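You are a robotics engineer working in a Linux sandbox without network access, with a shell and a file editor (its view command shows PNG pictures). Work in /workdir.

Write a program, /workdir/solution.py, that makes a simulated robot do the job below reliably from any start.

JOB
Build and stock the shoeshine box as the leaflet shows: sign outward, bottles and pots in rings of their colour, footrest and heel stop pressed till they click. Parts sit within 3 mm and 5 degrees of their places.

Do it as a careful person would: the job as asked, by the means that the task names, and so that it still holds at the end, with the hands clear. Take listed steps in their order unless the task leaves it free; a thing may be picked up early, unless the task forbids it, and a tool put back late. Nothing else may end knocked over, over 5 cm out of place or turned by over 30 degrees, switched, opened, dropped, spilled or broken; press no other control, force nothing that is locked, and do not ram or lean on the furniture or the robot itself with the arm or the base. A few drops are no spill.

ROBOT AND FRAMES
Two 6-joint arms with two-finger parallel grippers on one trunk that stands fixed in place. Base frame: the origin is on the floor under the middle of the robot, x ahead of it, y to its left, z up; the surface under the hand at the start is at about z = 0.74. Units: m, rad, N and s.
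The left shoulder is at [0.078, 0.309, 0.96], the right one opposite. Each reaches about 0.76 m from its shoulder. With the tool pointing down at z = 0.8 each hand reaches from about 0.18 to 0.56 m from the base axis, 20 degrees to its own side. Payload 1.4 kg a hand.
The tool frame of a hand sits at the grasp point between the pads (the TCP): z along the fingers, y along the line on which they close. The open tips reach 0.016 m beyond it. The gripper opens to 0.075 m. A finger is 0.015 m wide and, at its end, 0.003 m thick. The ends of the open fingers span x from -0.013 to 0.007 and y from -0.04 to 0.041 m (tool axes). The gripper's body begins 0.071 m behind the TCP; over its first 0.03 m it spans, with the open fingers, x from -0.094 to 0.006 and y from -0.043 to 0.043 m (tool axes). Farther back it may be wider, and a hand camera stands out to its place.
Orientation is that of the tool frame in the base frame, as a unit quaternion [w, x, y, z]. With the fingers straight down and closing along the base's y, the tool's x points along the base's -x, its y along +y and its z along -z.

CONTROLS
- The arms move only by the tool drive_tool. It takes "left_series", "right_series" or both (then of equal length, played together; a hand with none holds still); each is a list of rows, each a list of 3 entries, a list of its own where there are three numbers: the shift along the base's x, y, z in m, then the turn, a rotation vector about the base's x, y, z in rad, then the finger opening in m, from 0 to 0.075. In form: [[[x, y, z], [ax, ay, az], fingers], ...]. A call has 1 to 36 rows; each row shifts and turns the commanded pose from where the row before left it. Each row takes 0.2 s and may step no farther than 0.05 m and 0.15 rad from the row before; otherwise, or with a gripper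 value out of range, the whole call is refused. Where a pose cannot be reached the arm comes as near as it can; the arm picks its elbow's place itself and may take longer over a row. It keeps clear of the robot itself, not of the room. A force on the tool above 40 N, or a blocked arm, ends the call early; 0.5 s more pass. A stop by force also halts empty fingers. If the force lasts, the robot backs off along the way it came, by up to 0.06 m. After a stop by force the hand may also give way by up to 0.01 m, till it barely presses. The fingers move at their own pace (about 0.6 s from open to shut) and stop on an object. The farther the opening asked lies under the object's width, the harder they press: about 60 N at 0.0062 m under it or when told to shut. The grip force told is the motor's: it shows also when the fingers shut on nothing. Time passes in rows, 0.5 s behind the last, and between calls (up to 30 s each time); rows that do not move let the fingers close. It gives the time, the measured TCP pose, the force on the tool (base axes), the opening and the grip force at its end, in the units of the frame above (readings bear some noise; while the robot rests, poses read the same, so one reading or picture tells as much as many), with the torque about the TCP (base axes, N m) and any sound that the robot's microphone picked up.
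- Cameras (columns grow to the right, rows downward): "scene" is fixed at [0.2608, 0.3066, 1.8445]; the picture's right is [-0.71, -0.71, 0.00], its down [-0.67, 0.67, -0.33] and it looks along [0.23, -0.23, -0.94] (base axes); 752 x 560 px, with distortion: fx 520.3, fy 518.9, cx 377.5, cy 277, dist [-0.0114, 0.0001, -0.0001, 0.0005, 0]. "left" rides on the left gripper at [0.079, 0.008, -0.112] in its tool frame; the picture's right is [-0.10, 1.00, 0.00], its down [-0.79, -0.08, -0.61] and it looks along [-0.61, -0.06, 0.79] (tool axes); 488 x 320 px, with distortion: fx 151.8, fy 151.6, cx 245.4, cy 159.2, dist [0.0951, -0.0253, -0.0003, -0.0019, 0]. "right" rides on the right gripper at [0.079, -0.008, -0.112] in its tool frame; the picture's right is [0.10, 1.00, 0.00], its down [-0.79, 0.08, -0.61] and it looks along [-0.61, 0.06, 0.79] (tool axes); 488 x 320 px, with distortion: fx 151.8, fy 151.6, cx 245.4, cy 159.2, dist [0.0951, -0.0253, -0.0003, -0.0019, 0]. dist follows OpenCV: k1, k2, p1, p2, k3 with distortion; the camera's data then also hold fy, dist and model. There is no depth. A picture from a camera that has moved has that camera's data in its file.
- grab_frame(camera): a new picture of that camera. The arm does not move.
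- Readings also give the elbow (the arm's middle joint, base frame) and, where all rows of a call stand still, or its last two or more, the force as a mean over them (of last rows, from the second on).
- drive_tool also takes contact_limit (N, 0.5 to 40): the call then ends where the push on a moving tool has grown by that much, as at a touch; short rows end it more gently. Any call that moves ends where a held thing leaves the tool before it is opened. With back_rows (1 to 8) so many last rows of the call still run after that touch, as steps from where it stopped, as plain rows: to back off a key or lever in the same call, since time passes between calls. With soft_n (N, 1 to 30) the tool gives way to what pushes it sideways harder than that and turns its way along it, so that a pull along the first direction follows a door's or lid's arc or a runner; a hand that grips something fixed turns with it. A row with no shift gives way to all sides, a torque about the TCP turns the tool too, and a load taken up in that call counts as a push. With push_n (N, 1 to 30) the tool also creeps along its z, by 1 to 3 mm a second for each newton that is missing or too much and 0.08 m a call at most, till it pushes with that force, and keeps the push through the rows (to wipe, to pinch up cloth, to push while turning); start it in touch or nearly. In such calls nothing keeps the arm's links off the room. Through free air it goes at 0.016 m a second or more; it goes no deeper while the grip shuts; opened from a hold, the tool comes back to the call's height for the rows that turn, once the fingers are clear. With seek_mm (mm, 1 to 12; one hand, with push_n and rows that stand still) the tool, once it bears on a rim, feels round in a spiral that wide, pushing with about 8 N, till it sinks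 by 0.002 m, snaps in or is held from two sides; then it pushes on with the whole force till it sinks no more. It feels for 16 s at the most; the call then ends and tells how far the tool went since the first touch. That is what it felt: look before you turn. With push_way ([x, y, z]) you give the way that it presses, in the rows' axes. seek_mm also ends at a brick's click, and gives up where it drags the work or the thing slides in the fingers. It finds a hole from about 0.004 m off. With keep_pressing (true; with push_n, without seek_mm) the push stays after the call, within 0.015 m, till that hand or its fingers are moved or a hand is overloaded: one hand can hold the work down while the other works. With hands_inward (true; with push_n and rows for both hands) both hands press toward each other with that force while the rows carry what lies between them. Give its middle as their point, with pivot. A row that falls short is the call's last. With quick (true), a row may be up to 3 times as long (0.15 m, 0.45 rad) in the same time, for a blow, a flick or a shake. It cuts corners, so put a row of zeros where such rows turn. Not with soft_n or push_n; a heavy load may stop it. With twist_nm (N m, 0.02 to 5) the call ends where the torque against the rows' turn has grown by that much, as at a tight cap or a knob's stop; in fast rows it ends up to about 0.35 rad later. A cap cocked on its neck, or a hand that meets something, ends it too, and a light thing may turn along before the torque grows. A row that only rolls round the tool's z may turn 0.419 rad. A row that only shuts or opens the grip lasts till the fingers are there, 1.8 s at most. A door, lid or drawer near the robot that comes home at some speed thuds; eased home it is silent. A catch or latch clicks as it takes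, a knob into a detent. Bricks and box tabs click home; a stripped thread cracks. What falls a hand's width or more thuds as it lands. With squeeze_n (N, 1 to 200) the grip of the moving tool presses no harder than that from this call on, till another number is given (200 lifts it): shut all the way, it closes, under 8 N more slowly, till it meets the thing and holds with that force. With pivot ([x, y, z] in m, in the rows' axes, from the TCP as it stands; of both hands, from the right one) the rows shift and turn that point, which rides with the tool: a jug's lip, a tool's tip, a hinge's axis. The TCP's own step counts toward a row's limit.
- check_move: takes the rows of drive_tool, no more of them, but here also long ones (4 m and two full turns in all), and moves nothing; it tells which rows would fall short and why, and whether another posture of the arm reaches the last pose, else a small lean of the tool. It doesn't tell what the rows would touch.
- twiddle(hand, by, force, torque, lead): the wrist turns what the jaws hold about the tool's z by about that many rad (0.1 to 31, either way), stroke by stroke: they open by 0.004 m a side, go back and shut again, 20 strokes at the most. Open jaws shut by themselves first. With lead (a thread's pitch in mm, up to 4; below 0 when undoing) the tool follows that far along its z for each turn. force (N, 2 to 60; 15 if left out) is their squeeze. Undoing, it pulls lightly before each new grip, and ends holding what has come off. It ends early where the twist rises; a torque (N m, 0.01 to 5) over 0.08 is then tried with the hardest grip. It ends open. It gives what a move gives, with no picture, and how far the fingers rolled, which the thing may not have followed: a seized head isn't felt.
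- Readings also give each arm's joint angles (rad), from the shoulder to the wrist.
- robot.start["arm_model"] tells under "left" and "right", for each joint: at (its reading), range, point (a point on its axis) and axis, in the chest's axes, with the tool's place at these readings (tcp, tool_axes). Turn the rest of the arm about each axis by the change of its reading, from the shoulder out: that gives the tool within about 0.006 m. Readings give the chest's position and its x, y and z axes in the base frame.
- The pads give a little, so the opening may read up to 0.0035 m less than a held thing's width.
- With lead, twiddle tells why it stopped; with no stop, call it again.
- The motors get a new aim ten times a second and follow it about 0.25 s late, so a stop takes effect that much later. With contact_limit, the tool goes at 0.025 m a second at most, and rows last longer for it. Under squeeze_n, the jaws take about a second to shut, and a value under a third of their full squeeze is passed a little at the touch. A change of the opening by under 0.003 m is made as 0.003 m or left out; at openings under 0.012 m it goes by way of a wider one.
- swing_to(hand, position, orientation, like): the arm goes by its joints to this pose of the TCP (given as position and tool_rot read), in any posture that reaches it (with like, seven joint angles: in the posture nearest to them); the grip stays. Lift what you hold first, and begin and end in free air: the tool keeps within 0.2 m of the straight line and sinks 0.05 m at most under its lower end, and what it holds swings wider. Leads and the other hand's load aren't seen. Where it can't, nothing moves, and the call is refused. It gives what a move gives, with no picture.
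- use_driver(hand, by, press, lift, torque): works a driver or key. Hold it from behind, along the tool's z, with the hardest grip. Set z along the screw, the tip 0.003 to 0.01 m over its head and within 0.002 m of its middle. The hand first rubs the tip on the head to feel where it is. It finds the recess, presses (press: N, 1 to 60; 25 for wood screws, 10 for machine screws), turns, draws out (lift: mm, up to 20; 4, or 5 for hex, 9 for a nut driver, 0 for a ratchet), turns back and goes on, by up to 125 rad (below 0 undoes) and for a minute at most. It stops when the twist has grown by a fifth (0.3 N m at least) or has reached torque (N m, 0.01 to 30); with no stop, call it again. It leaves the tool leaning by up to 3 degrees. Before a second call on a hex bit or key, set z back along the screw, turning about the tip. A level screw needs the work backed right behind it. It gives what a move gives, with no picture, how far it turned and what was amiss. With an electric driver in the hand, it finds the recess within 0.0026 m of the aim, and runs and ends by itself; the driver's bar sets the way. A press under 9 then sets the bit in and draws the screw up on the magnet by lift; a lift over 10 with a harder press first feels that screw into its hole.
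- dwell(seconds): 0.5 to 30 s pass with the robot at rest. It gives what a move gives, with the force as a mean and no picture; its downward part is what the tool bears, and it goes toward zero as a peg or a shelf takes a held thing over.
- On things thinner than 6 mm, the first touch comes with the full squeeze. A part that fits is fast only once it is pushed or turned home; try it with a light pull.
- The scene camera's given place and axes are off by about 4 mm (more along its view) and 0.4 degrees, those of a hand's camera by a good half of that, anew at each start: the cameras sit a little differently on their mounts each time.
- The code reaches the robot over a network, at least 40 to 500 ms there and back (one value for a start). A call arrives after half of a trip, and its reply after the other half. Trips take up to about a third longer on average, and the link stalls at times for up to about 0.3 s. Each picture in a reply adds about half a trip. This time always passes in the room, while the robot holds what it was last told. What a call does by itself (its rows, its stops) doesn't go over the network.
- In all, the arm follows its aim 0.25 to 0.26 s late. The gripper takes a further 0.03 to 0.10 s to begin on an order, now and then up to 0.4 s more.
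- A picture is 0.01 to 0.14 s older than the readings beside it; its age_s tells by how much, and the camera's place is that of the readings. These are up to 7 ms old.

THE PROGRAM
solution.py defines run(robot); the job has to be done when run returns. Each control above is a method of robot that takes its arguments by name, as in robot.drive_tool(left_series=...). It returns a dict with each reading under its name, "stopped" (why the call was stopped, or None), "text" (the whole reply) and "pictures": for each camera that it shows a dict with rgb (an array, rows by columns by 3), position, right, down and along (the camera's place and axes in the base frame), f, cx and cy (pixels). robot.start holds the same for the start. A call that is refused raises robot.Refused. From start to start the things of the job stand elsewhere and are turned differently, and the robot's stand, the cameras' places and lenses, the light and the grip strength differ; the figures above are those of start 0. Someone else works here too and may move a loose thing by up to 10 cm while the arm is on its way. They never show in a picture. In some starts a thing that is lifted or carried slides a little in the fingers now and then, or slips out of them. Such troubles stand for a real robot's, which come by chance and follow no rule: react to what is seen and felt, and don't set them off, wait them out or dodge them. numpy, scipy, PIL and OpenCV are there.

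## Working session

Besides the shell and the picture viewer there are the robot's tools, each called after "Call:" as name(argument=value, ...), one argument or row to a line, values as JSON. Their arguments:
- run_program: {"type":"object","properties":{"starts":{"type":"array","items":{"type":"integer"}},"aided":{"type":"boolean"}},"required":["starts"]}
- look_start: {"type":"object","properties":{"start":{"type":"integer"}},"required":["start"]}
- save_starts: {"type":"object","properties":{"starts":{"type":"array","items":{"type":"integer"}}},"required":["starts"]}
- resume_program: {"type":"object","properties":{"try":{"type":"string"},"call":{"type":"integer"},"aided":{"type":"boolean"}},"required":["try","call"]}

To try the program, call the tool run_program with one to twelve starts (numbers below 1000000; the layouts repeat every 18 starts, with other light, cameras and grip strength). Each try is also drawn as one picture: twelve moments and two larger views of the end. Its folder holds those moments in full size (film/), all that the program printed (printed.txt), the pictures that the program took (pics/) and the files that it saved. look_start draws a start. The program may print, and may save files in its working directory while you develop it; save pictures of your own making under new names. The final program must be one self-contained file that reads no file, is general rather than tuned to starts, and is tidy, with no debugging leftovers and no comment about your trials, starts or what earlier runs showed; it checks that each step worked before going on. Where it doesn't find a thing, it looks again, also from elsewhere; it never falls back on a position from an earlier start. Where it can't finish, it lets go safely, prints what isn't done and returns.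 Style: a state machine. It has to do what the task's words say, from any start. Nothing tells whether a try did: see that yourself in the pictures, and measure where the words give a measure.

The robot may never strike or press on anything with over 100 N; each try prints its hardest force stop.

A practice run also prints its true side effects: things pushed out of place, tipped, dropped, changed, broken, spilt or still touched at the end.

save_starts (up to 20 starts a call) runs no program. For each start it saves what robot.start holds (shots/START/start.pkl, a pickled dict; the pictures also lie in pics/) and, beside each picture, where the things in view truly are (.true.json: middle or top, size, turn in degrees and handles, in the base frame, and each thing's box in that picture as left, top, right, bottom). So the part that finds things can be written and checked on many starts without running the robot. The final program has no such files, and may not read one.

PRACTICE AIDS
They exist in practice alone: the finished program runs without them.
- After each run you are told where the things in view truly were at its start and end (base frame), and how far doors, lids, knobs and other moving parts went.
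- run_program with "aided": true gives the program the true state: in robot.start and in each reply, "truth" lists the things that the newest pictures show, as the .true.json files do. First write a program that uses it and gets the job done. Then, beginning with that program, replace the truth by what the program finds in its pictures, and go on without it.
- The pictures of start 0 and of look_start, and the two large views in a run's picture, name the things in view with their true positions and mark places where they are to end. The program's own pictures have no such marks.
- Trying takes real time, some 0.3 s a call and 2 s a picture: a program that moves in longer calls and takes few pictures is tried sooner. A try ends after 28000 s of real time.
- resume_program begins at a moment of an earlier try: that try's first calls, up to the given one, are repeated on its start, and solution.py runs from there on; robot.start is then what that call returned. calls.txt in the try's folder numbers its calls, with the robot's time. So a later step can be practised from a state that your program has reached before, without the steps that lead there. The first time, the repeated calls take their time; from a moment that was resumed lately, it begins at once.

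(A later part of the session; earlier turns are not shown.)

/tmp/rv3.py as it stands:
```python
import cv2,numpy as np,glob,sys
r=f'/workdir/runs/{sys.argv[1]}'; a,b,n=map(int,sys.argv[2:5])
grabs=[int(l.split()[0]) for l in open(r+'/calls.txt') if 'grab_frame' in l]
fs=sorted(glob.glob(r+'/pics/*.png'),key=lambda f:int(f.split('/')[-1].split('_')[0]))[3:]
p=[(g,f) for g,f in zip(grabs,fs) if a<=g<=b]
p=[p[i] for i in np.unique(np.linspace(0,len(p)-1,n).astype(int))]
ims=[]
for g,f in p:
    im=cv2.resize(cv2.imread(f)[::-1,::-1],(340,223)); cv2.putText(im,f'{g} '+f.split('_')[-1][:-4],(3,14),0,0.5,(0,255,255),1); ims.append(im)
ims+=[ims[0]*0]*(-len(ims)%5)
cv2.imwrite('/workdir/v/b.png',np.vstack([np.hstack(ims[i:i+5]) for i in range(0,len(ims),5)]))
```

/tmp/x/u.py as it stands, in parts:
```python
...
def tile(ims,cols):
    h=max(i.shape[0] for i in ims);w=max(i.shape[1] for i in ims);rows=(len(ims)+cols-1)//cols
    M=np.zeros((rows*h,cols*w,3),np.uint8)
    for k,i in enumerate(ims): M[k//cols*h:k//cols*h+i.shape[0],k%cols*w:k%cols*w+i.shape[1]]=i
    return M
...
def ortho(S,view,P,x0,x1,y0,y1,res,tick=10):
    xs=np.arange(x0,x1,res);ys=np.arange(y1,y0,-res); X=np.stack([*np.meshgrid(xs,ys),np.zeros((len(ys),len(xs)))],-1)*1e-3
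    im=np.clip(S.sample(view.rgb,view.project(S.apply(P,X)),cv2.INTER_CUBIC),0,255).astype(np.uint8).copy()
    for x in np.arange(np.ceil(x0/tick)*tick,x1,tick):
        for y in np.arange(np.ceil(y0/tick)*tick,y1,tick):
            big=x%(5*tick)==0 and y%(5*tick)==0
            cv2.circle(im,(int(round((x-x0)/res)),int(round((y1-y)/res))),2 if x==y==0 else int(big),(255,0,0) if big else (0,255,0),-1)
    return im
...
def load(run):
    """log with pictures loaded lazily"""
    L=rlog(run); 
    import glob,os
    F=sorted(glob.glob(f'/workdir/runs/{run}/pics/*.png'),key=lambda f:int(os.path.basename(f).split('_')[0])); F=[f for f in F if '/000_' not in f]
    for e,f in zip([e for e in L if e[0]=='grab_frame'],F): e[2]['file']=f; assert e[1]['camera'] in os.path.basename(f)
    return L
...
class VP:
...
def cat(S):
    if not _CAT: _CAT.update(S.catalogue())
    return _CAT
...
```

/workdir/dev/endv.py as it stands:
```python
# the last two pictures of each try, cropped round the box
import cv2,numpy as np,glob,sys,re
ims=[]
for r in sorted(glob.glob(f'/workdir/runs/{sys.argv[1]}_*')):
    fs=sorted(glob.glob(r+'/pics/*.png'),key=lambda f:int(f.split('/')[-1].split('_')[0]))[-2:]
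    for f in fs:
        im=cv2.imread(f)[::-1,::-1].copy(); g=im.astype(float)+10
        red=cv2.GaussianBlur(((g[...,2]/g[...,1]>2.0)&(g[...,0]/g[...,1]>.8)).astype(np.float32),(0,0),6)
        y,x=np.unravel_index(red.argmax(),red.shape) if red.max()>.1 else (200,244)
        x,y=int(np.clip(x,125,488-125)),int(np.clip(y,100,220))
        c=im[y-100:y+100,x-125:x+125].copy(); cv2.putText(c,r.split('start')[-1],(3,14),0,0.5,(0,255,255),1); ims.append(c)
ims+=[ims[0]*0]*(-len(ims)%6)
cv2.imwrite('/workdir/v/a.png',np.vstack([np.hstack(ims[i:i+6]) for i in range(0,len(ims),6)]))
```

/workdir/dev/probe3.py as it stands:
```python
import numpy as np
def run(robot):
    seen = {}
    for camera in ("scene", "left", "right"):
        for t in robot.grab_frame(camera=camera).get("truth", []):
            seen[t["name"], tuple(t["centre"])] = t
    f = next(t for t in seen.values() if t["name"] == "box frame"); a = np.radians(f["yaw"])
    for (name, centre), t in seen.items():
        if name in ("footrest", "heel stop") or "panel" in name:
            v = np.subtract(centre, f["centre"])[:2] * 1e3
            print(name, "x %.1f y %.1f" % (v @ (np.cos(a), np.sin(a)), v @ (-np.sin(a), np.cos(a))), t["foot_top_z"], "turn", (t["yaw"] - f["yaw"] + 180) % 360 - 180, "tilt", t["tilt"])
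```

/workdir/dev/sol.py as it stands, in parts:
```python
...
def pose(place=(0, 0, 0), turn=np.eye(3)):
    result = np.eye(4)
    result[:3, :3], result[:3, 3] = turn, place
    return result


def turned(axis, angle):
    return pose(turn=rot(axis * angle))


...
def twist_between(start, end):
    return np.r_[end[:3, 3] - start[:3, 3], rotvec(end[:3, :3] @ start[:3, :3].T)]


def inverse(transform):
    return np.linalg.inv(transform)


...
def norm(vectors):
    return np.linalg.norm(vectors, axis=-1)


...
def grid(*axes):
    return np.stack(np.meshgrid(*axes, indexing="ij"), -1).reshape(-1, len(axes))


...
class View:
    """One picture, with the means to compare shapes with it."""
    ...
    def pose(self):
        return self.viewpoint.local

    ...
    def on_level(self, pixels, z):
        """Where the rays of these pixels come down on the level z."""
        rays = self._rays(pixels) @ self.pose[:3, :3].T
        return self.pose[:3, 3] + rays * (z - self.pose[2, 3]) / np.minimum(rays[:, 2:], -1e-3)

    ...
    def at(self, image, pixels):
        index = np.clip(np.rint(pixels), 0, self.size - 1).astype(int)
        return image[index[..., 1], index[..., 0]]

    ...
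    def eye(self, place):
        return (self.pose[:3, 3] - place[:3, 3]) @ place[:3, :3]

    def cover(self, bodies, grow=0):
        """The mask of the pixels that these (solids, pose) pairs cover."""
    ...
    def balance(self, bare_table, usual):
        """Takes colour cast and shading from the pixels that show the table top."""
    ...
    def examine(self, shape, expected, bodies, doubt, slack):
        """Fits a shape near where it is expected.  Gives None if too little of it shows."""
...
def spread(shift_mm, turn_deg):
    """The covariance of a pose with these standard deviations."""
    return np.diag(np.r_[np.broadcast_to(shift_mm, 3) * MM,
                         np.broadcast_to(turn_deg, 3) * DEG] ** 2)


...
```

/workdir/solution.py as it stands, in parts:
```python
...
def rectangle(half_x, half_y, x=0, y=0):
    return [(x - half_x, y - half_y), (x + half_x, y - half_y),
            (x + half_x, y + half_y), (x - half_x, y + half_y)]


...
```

View /workdir/v/b.png

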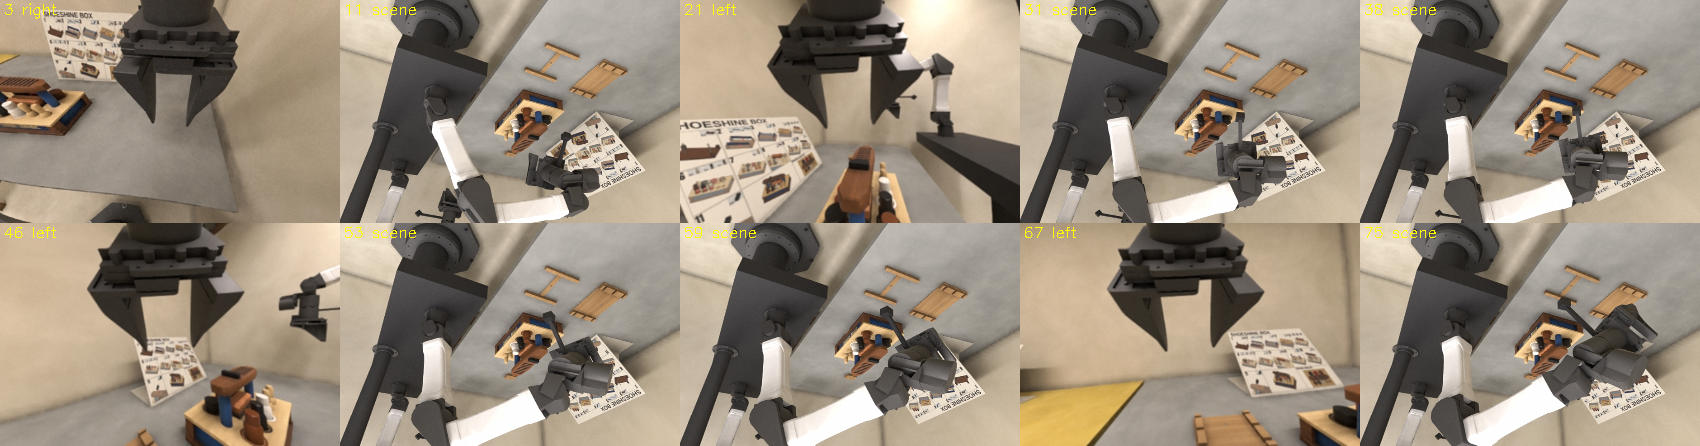

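```bash
cd /workdir; sed -n 285,380p src/30_vision.py; sed -n 228,262p src/60_world.py; cat $(ls runs/047_start151/pics/*.json | tail -1); grep -n "footrest\|heel" src/55_kinds.py | cut -c1-160
```

```text
    def _fit(self, shape, start, others, expected, covariance, reaches):
        """Fits the shape's edges to the picture, given what is known of its pose."""
        place = start
        prior = np.linalg.inv(covariance)
        for reach in reaches:
            outline = Outline(shape, self.eye(place), self.focal[0])
            outline.keep(self.shows(outline.point, shape, place, others))
            if len(outline.point) < 12:
                return None
            found, across, quality = self._find_edges(outline, place, reach)
            crease = outline.inner == outline.outer
            trust = (np.minimum(1, quality / 0.3) / EDGE_NOISE ** 2
                     * np.select([outline.mirroring, crease], [0.01, 0.3], 1))
            share = 1 / (1 + EDGE_BIAS ** 2 * np.bincount(outline.stretch, trust))[outline.stretch]
            for _ in range(3):
                points = apply(place, outline.point)
                pixels = self.project(points)
                miss = dot(found - pixels, across)
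                slope = dot(self.project(points + 1e-5 * np.eye(3)[:, None]) - pixels,
                            across).T / 1e-5
                slope = np.c_[slope, np.cross(points - place[:3, 3], slope)]
                weights = trust * share / (1 + (miss / (0.4 * reach)) ** 2) ** 2
                information = slope.T @ (slope * weights[:, None])
                pull = slope.T @ (weights * miss) + information @ twist_between(expected, place)
                place = nudged(expected, np.linalg.solve(information + prior, pull))
        votes = ~crease / np.sqrt(1 + 0.1 * np.bincount(outline.stretch))[outline.stretch]
        support = votes @ ((abs(miss) < 0.8) & (quality > 0.06)) / (votes.sum() + 2)
        return Fit(place, information, pull, support, *self.match(shape, place, others))

    def examine(self, shape, expected, bodies, doubt, slack):
        """Fits a shape near where it is expected.  Gives None if too little of it shows."""
        if not self.contains(self.project(apply(expected, shape.patches["point"][::7]))).any():
            return None
        pixel = self.pixel_size(apply(expected, shape.middle)[0])
        others = self.hiders(shape, expected, self.robot_bodies + bodies)
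        shown = self.match(shape, expected, others)[2]
        if shown < 0.2 or shown * (shape.radius / pixel) ** 2 < 30:
            return None
        unsure = np.sqrt(np.trace(doubt[:3, :3]))
        fits = [self._fit(shape, expected, others, expected, 4 * doubt, (4, 3, 2, 1.5))]
        if fits[0] and fits[0].support < 0.9:
            fits.append(self._fit(shape, expected, others, expected, doubt + slack,
                                  (5, 4, 3, 2, 1.5)))
        if fits[-1] and (unsure > 3 * pixel or not fits[-1].sure):
            sights = [(self, self.cover(others))]
            starts = [climb(sights, shape, expected, max(0.6 * unsure, 2 * pixel), 0.06,
                            self.pose[:3, :3].T)[1]]
            if shape.radius > LARGE and not fits[-1].good:
                starts.append(best_swing(sights, shape, expected, slack))
            reach = np.clip(round(0.2 * shape.radius / pixel), 4, 9)
            fits += [self._fit(shape, start, others, expected, doubt + 4 * slack,
                               (reach, reach, 4, 3, 2, 1.5)) for start in starts]

        def worth(fit):
            twist = twist_between(expected, fit.pose)
            return (fit.merit + 0.03 * (fit is fits[0])
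                    - 0.015 * np.sqrt(twist @ np.linalg.solve(doubt + slack, twist)))

        return max(filter(None, fits), key=worth, default=None)


def best_place(sights, shape, starts, shifts):
    """The best score and pose among the shifted starts, over (view, taken pixels) pairs."""
    scores = np.mean([[view.scan(shape, start, shifts, taken) for start in starts]
                      for view, taken in sights], axis=0) - 0.01 * norm(shifts)
    start, shift = np.unravel_index(np.argmax(scores), scores.shape)
    return scores[start, shift], shifted(starts[start], shifts[shift])


def best_swing(sights, shape, place, slack):
    """The best pose along the way in which the shape moves most easily."""
    scale = np.repeat((1, shape.radius), 3)
    ways, variances = np.linalg.svd(slack * np.outer(scale, scale))[:2]
    twists = np.outer(np.linspace(-3, 3, 19), np.sqrt(variances[0]) * ways[:, 0] / scale)
    return best_place(sights, shape, [nudged(place, each) for each in twists], np.zeros((1, 3)))[1]


def climb(sights, shape, place, step, angle, axes=np.eye(3)):
    """Improves a pose by shifts along the first two axes and turns about the third."""
    score = 0.0
    for scale in (1.0, 0.5, 0.25):
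        middle = apply(place, shape.middle)[0]
        starts = [pose(middle) @ turned(axes[2], turn * scale) @ pose(-middle) @ place
                  for turn in dict.fromkeys([0, -angle, angle])]
        shifts = grid(*[np.arange(-3, 4) * step * scale] * 2) @ axes[:2]
        score, place = best_place(sights, shape, starts, shifts)
    return score, place
    def _add_view(self, picture, arm):
        camera, viewpoint = arm.camera if arm else self.scene_camera, next(self.viewpoints)
        second_order = np.trace(self.belief.doubt(camera.against(self.ground))[3:, 3:])
        viewpoint.reset(camera, camera.pose, spread(300 * second_order, second_order / 2 / DEG))
        viewpoint.attach(self.ground)
        self.view_count += 1
        view = View(picture, viewpoint, self.view_count, arm)
        view.riders = [(solids, inverse(camera.pose) @ place) for each in self.arms
                       for solids, place in each.bodies(with_camera=each is not arm)]
        view.riders.append((TRUNK, inverse(camera.pose)))
        pixels = grid(*[np.arange(4, size, 6) for size in view.size])
        spots = view.on_level(pixels, TABLE_Z)[:, :2]
        bare = ((spots > (0.24, -0.46)) & (spots < (0.68, 0.6))).all(axis=1)
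        bare &= ~view.at(view.cover(view.robot_bodies + self.bodies(), 3), pixels)
        self.greys[arm] = view.balance(pixels[bare], self.greys.get(arm))
        self.views.append(view)
        return view

    def track(self, view, thing):
        """Improves a thing's pose from a view, if it shows there."""
        shape, pixel = thing.shape, view.pixel_size(thing.middle)
        jacobian = thing.against(view.viewpoint)
        doubt = self.belief.doubt(jacobian) + spread(0.05, 0.02)
        mover = thing.parent if thing.seated and thing.name == "deck" else thing
        slack = jacobian[:, mover.slot] @ mover.slack @ jacobian[:, mover.slot].T
        if thing.kind.slim and thing.parent is view.arm:
            # The hand sees such a part edge on or end on, which hardly shows how it has swung.
            slack /= 25
        fit = view.fits[thing] = view.examine(shape, thing.pose, self.bodies(thing), doubt, slack)
        if fit:
            # Over the box, glossy parts take on the colour of its wood.
            fit.tinted = thing.parent is not self.ground
        if not (fit and fit.good):
            return
        ray = unit(thing.middle - view.pose[:3, 3])
{"position": [0.3751, 0.0511, 1.0584], "right": [-0.3868, -0.9222, -0.0051], "down": [-0.8376, 0.3491, 0.4201], "along": [-0.3857, 0.1668, -0.9075], "f": 151.8, "cx": 245.4, "cy": 159.2, "fy": 151.6, "dist": [0.0951, -0.0253, -0.0003, -0.0019, 0], "model": "radial", "age_s": 0.084}58:def heel_stop_kind():
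63:    kind = Kind(heel_stop_shape(), 2, 0.1, grasps, [(0, 90, 0), (0, 180, 0)])
64:    # A hand that leans back, camera on top, cannot see the pin and comes down on the footrest.
104:        "footrest": bar_kind(footrest_shape(), 1, 1.2, 12, (0, 52, 0), (-25, 50, 1), (25, 54, 1),
114:        "heel stop": heel_stop_kind()}
152:    Step(10, "footrest", (0, 0, DECK_TOP + 70), ROD_TOP - DECK_TOP - 70, clicks=True),
153:    Step(11, "heel stop", (HEEL_HOLE_X, 0, DECK_TOP + 88 - PIN_LENGTH), PIN_LENGTH, "footrest",
```

```bash
cd /workdir/dev; cat > hm.py <<'E'
# heel stop against footrest, from the last pictures of a try
from u import *; import sol as S, glob
FR={147:(.441,.057,-89),148:(.496,.079,-96),149:(.486,.185,-84),150:(.447,.137,-90),151:(.435,.196,-88),152:(.442,.069,-171),153:(.454,.084,82),154:(.383,.013,-85),155:(.52,.036,-99),156:(.454,.028,-88)}
C=cat(S); st={s.name:s for s in S.STEPS}; ims=[]
for s,(x,y,a) in FR.items():
    r=glob.glob(f'/workdir/runs/04[67]_start{s}')[0]; F=S.pose(np.array((x,y,.74)))@S.turned(S.EZ,np.radians(a)); out=[]
    for f in sorted(glob.glob(r+'/pics/*.png'),key=lambda f:int(f.split('/')[-1].split('_')[0]))[-3:]:
        p=json.load(open(f[:-3]+'json')); p['rgb']=cv2.imread(f)[...,::-1]
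        P=np.eye(4); P[:3,:3]=np.array([p['right'],p['down'],p['along']]).T; P[:3,3]=p['position']
        v=S.View(p,VP(P),0); v.riders=[]
        px=S.grid(*[np.arange(4,n,6) for n in v.size]); sp=v.on_level(px,S.TABLE_Z)[:,:2]
        B={t.name:(C[t.name].shape.solids,F@t.seat) for t in S.STEPS}
        v.balance(px[((sp>(.24,-.46))&(sp<(.68,.6))).all(1)&~v.at(v.cover(list(B.values()),12),px)&(px[:,1]<135)],None)
        D=S.spread(8,3); fr=v.examine(C['footrest'].shape,F@st['footrest'].seat,[],D,D)
        if fr: fr=v.examine(C['footrest'].shape,fr.pose,[(B['heel stop'][0],fr.pose@S.inverse(st['footrest'].seat)@st['heel stop'].seat)],S.spread(2,1),S.spread(2,1))
        if not fr or fr.support<.7: continue
        E=fr.pose@S.inverse(st['footrest'].seat)@st['heel stop'].seat; D=S.spread((1.5,1.5,1),(.3,.3,5))
        h=v.examine(C['heel stop'].shape,E,[(B['footrest'][0],fr.pose)],D,D)
        if not h or h.support<.5: continue
        t=S.twist_between(E,h.pose); out.append('%.1fmm %+.1fdeg (%.2f/%.2f)'%(S.norm(t[:3])*1e3,t[5]/S.DEG,fr.support,h.support))
    print(s,*out,sep='  ')
E
python hm.py; python endv.py 047; cd ..; grep -n dwell runs/047_start153/calls.txt
```

```text
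147  1.0mm -1.4deg (0.78/0.75)  0.7mm -1.6deg (0.98/0.69)  0.1mm -0.6deg (0.98/0.93)
148  1.1mm -1.1deg (0.97/0.65)  0.5mm -1.1deg (0.96/0.94)
149  3.5mm +0.6deg (0.89/0.82)  1.1mm -4.0deg (0.96/0.62)
150  0.6mm +0.6deg (0.96/0.61)  0.6mm -0.6deg (0.99/0.71)  7.7mm -0.2deg (0.75/0.82)
151  0.3mm +1.8deg (0.98/0.63)  0.7mm -1.1deg (0.97/0.81)
152  0.3mm -0.6deg (0.97/0.91)  0.5mm -2.0deg (0.93/0.89)
153  1.5mm -1.7deg (0.95/0.91)  0.3mm -2.7deg (0.97/0.94)  0.7mm -1.3deg (0.97/0.70)
154  2.0mm -2.2deg (0.88/0.91)  0.8mm +1.3deg (0.95/0.64)  1.2mm +2.2deg (0.95/0.59)
155  3.3mm +1.6deg (0.96/0.71)  0.6mm -2.1deg (0.96/0.83)  0.7mm -1.4deg (0.96/0.78)
156  1.4mm +3.0deg (0.73/0.86)  0.7mm +0.6deg (0.98/0.90)  0.4mm +0.5deg (0.95/0.91)
77:77 188.0 s dwell
```

View /workdir/v/a.png

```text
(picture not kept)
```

```bash
cd /workdir; cp dev/probe3.py solution.py; sed -n 702,713p runs/046_start149/calls.txt | tr '\n' ';'; echo; sed -n 70,86p runs/047_start153/calls.txt | tr '\n' ';'; python /tmp/rv3.py 047_start153 66 90 10
```

```text
702 1438.5 s grab_frame;703 1442.2 s drive_tool;704 1442.4 s grab_frame;705 1444.5 s drive_tool;706 1444.7 s grab_frame;707 1447.9 s drive_tool;708 1451.2 s drive_tool;709 1455.1 s drive_tool;710 1456.6 s drive_tool;711 1458.9 s drive_tool;712 1459.1 s grab_frame;713 1467.3 s drive_tool;
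70 178.8 s drive_tool;71 178.9 s grab_frame;72 181.2 s drive_tool;73 181.3 s grab_frame;74 183.1 s drive_tool;75 183.2 s grab_frame;76 185.9 s drive_tool;77 188.0 s dwell;78 188.8 s swing_to;79 189.7 s drive_tool;80 189.8 s grab_frame;81 196.7 s drive_tool;82 198.0 s drive_tool;83 198.1 s grab_frame;84 201.4 s drive_tool;85 201.5 s grab_frame;86 203.1 s drive_tool;
```

Call:
resume_program(
  try="046_start149",
  call=710,
  aided=true,
)

```text
start 149: the program ran to its end; ended at 1458 s after 3 calls; force stops 0; side effects: none; picture: runs/063_start149/film.png
truly, at the start (base frame, m): box frame middle [0.486, 0.185, 0.811], turned -84.0 degrees; sign panel middle [0.555, 0.485, 0.765], turned -90.0 degrees; long panel middle [0.635, 0.485, 0.765], turned -90.0 degrees; end panel middle [0.595, 0.56, 0.765], turned -90.0 degrees; end panel middle [0.595, 0.41, 0.765], turned -90.0 degrees; brown dye bottle middle [0.488, -0.174, 0.787], turned -83.0 degrees; black dye bottle middle [0.629, 0.023, 0.787], turned 47.0 degrees; white dye bottle middle [0.577, 0.007, 0.787], turned 90.0 degrees; round dauber middle [0.379, -0.026, 0.788], turned 107.0 degrees; round dauber middle [0.505, 0.006, 0.788], turned -64.0 degrees; black cream pot middle [0.652, -0.249, 0.777], turned 15.0 degrees; red cream pot middle [0.425, -0.172, 0.777], turned 134.0 degrees; brown cream pot middle [0.419, -0.244, 0.777], turned 156.0 degrees; well deck middle [0.405, 0.485, 0.76], turned -90.0 degrees; buffing brush middle [0.524, -0.109, 0.755], turned -8.0 degrees; pillar middle [0.316, -0.006, 0.775], turned -107.0 degrees
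truly, at the end (base frame, m): box frame middle [0.486, 0.185, 0.811], turned -84.0 degrees; sign panel middle [0.416, 0.179, 0.773], turned -84.0 degrees; end panel middle [0.497, 0.068, 0.773], turned -174.0 degrees; end panel middle [0.474, 0.302, 0.773], turned 6.0 degrees; brown dye bottle middle [0.432, 0.262, 0.799], turned -61.0 degrees; black dye bottle middle [0.437, 0.216, 0.799], turned 63.0 degrees; white dye bottle middle [0.442, 0.172, 0.799], turned 110.0 degrees; round dauber middle [0.445, 0.127, 0.8], turned 109.0 degrees; round dauber middle [0.448, 0.089, 0.8], turned -87.0 degrees; black cream pot middle [0.523, 0.251, 0.789], turned 66.0 degrees; red cream pot middle [0.529, 0.19, 0.789], turned -176.0 degrees; brown cream pot middle [0.535, 0.129, 0.789], turned 125.0 degrees; well deck middle [0.485, 0.186, 0.798], turned -84.0 degrees; buffing brush middle [0.485, 0.186, 0.812], turned -85.0 degrees; pillar middle [0.477, 0.271, 0.837], turned -33.0 degrees; pillar middle [0.494, 0.101, 0.837], turned 134.0 degrees
sign panel x -1.3 y -70.2 [0.752, 0.794] turn 0.0 tilt 0
long panel x 0.3 y 69.4 [0.752, 0.794] turn -180.0 tilt 0
end panel x 117.5 y -1.3 [0.752, 0.794] turn -90.0 tilt 0
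end panel x -117.6 y 0.3 [0.752, 0.794] turn 90.0 tilt 0
```

```bash
cd /workdir; cp dev/final_045.py solution.py; cmp solution.py runs/047_start156/solution.py && echo "restored, identical to the tried file"
```

```text
restored, identical to the tried file
```

View /workdir/v/b.png

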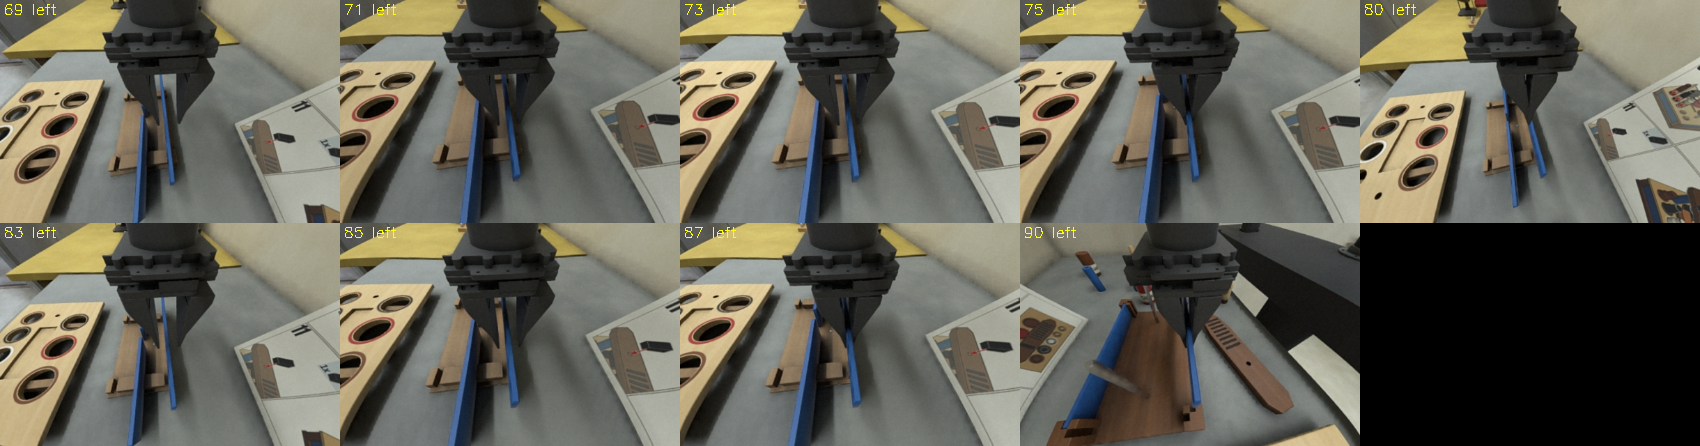

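```bash
cd /workdir/dev; python - <<'E'
s=open('hm.py').read()
s=s.replace("for s,(x,y,a) in FR.items():","for s,(x,y,a) in [(149,FR[149])]:").replace("[-3:]","[-4:]")
s=s.replace("        if not h or h.support<.5: continue\n","        ims.append(ortho(S,v,E@S.pose(np.array((0,0,.024))),-25,75,-35,35,.22,1000)); q=lambda x,y:(int((x+25)/.22),int((35-y)/.22)); cv2.rectangle(ims[-1],q(-7,20),q(7,-20),(0,255,0),1)\n        if not h or h.support<.3: continue\n")
s+="wr('b',tile(ims,4))\n"
open('hm2.py','w').write(s)
E
python hm2.py
```

```text
149  0.6mm -1.6deg (0.97/0.73)  3.5mm +0.6deg (0.89/0.82)  1.1mm -4.0deg (0.96/0.62)
```

View /workdir/v/b.png

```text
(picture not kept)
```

```bash
cd /workdir; cmp solution.py runs/047_start156/solution.py && cmp solution.py runs/046_start139/solution.py && python -m py_compile solution.py && echo "identical to tried file, compiles"; grep -n -E "#DEV|truth|open\(|pickle|trace\(" solution.py | grep -v "np.trace" | head; grep -n "^import\|^from" solution.py
```

```text
identical to tried file, compiles
7:import collections
8:import contextlib
9:import dataclasses
10:import enum
11:import functools
12:import itertools
14:import cv2
15:import numpy as np
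16:from scipy.linalg import block_diag
17:from scipy.ndimage import maximum_filter1d
18:from scipy.spatial import ConvexHull, KDTree
19:from scipy.spatial.transform import Rotation
```

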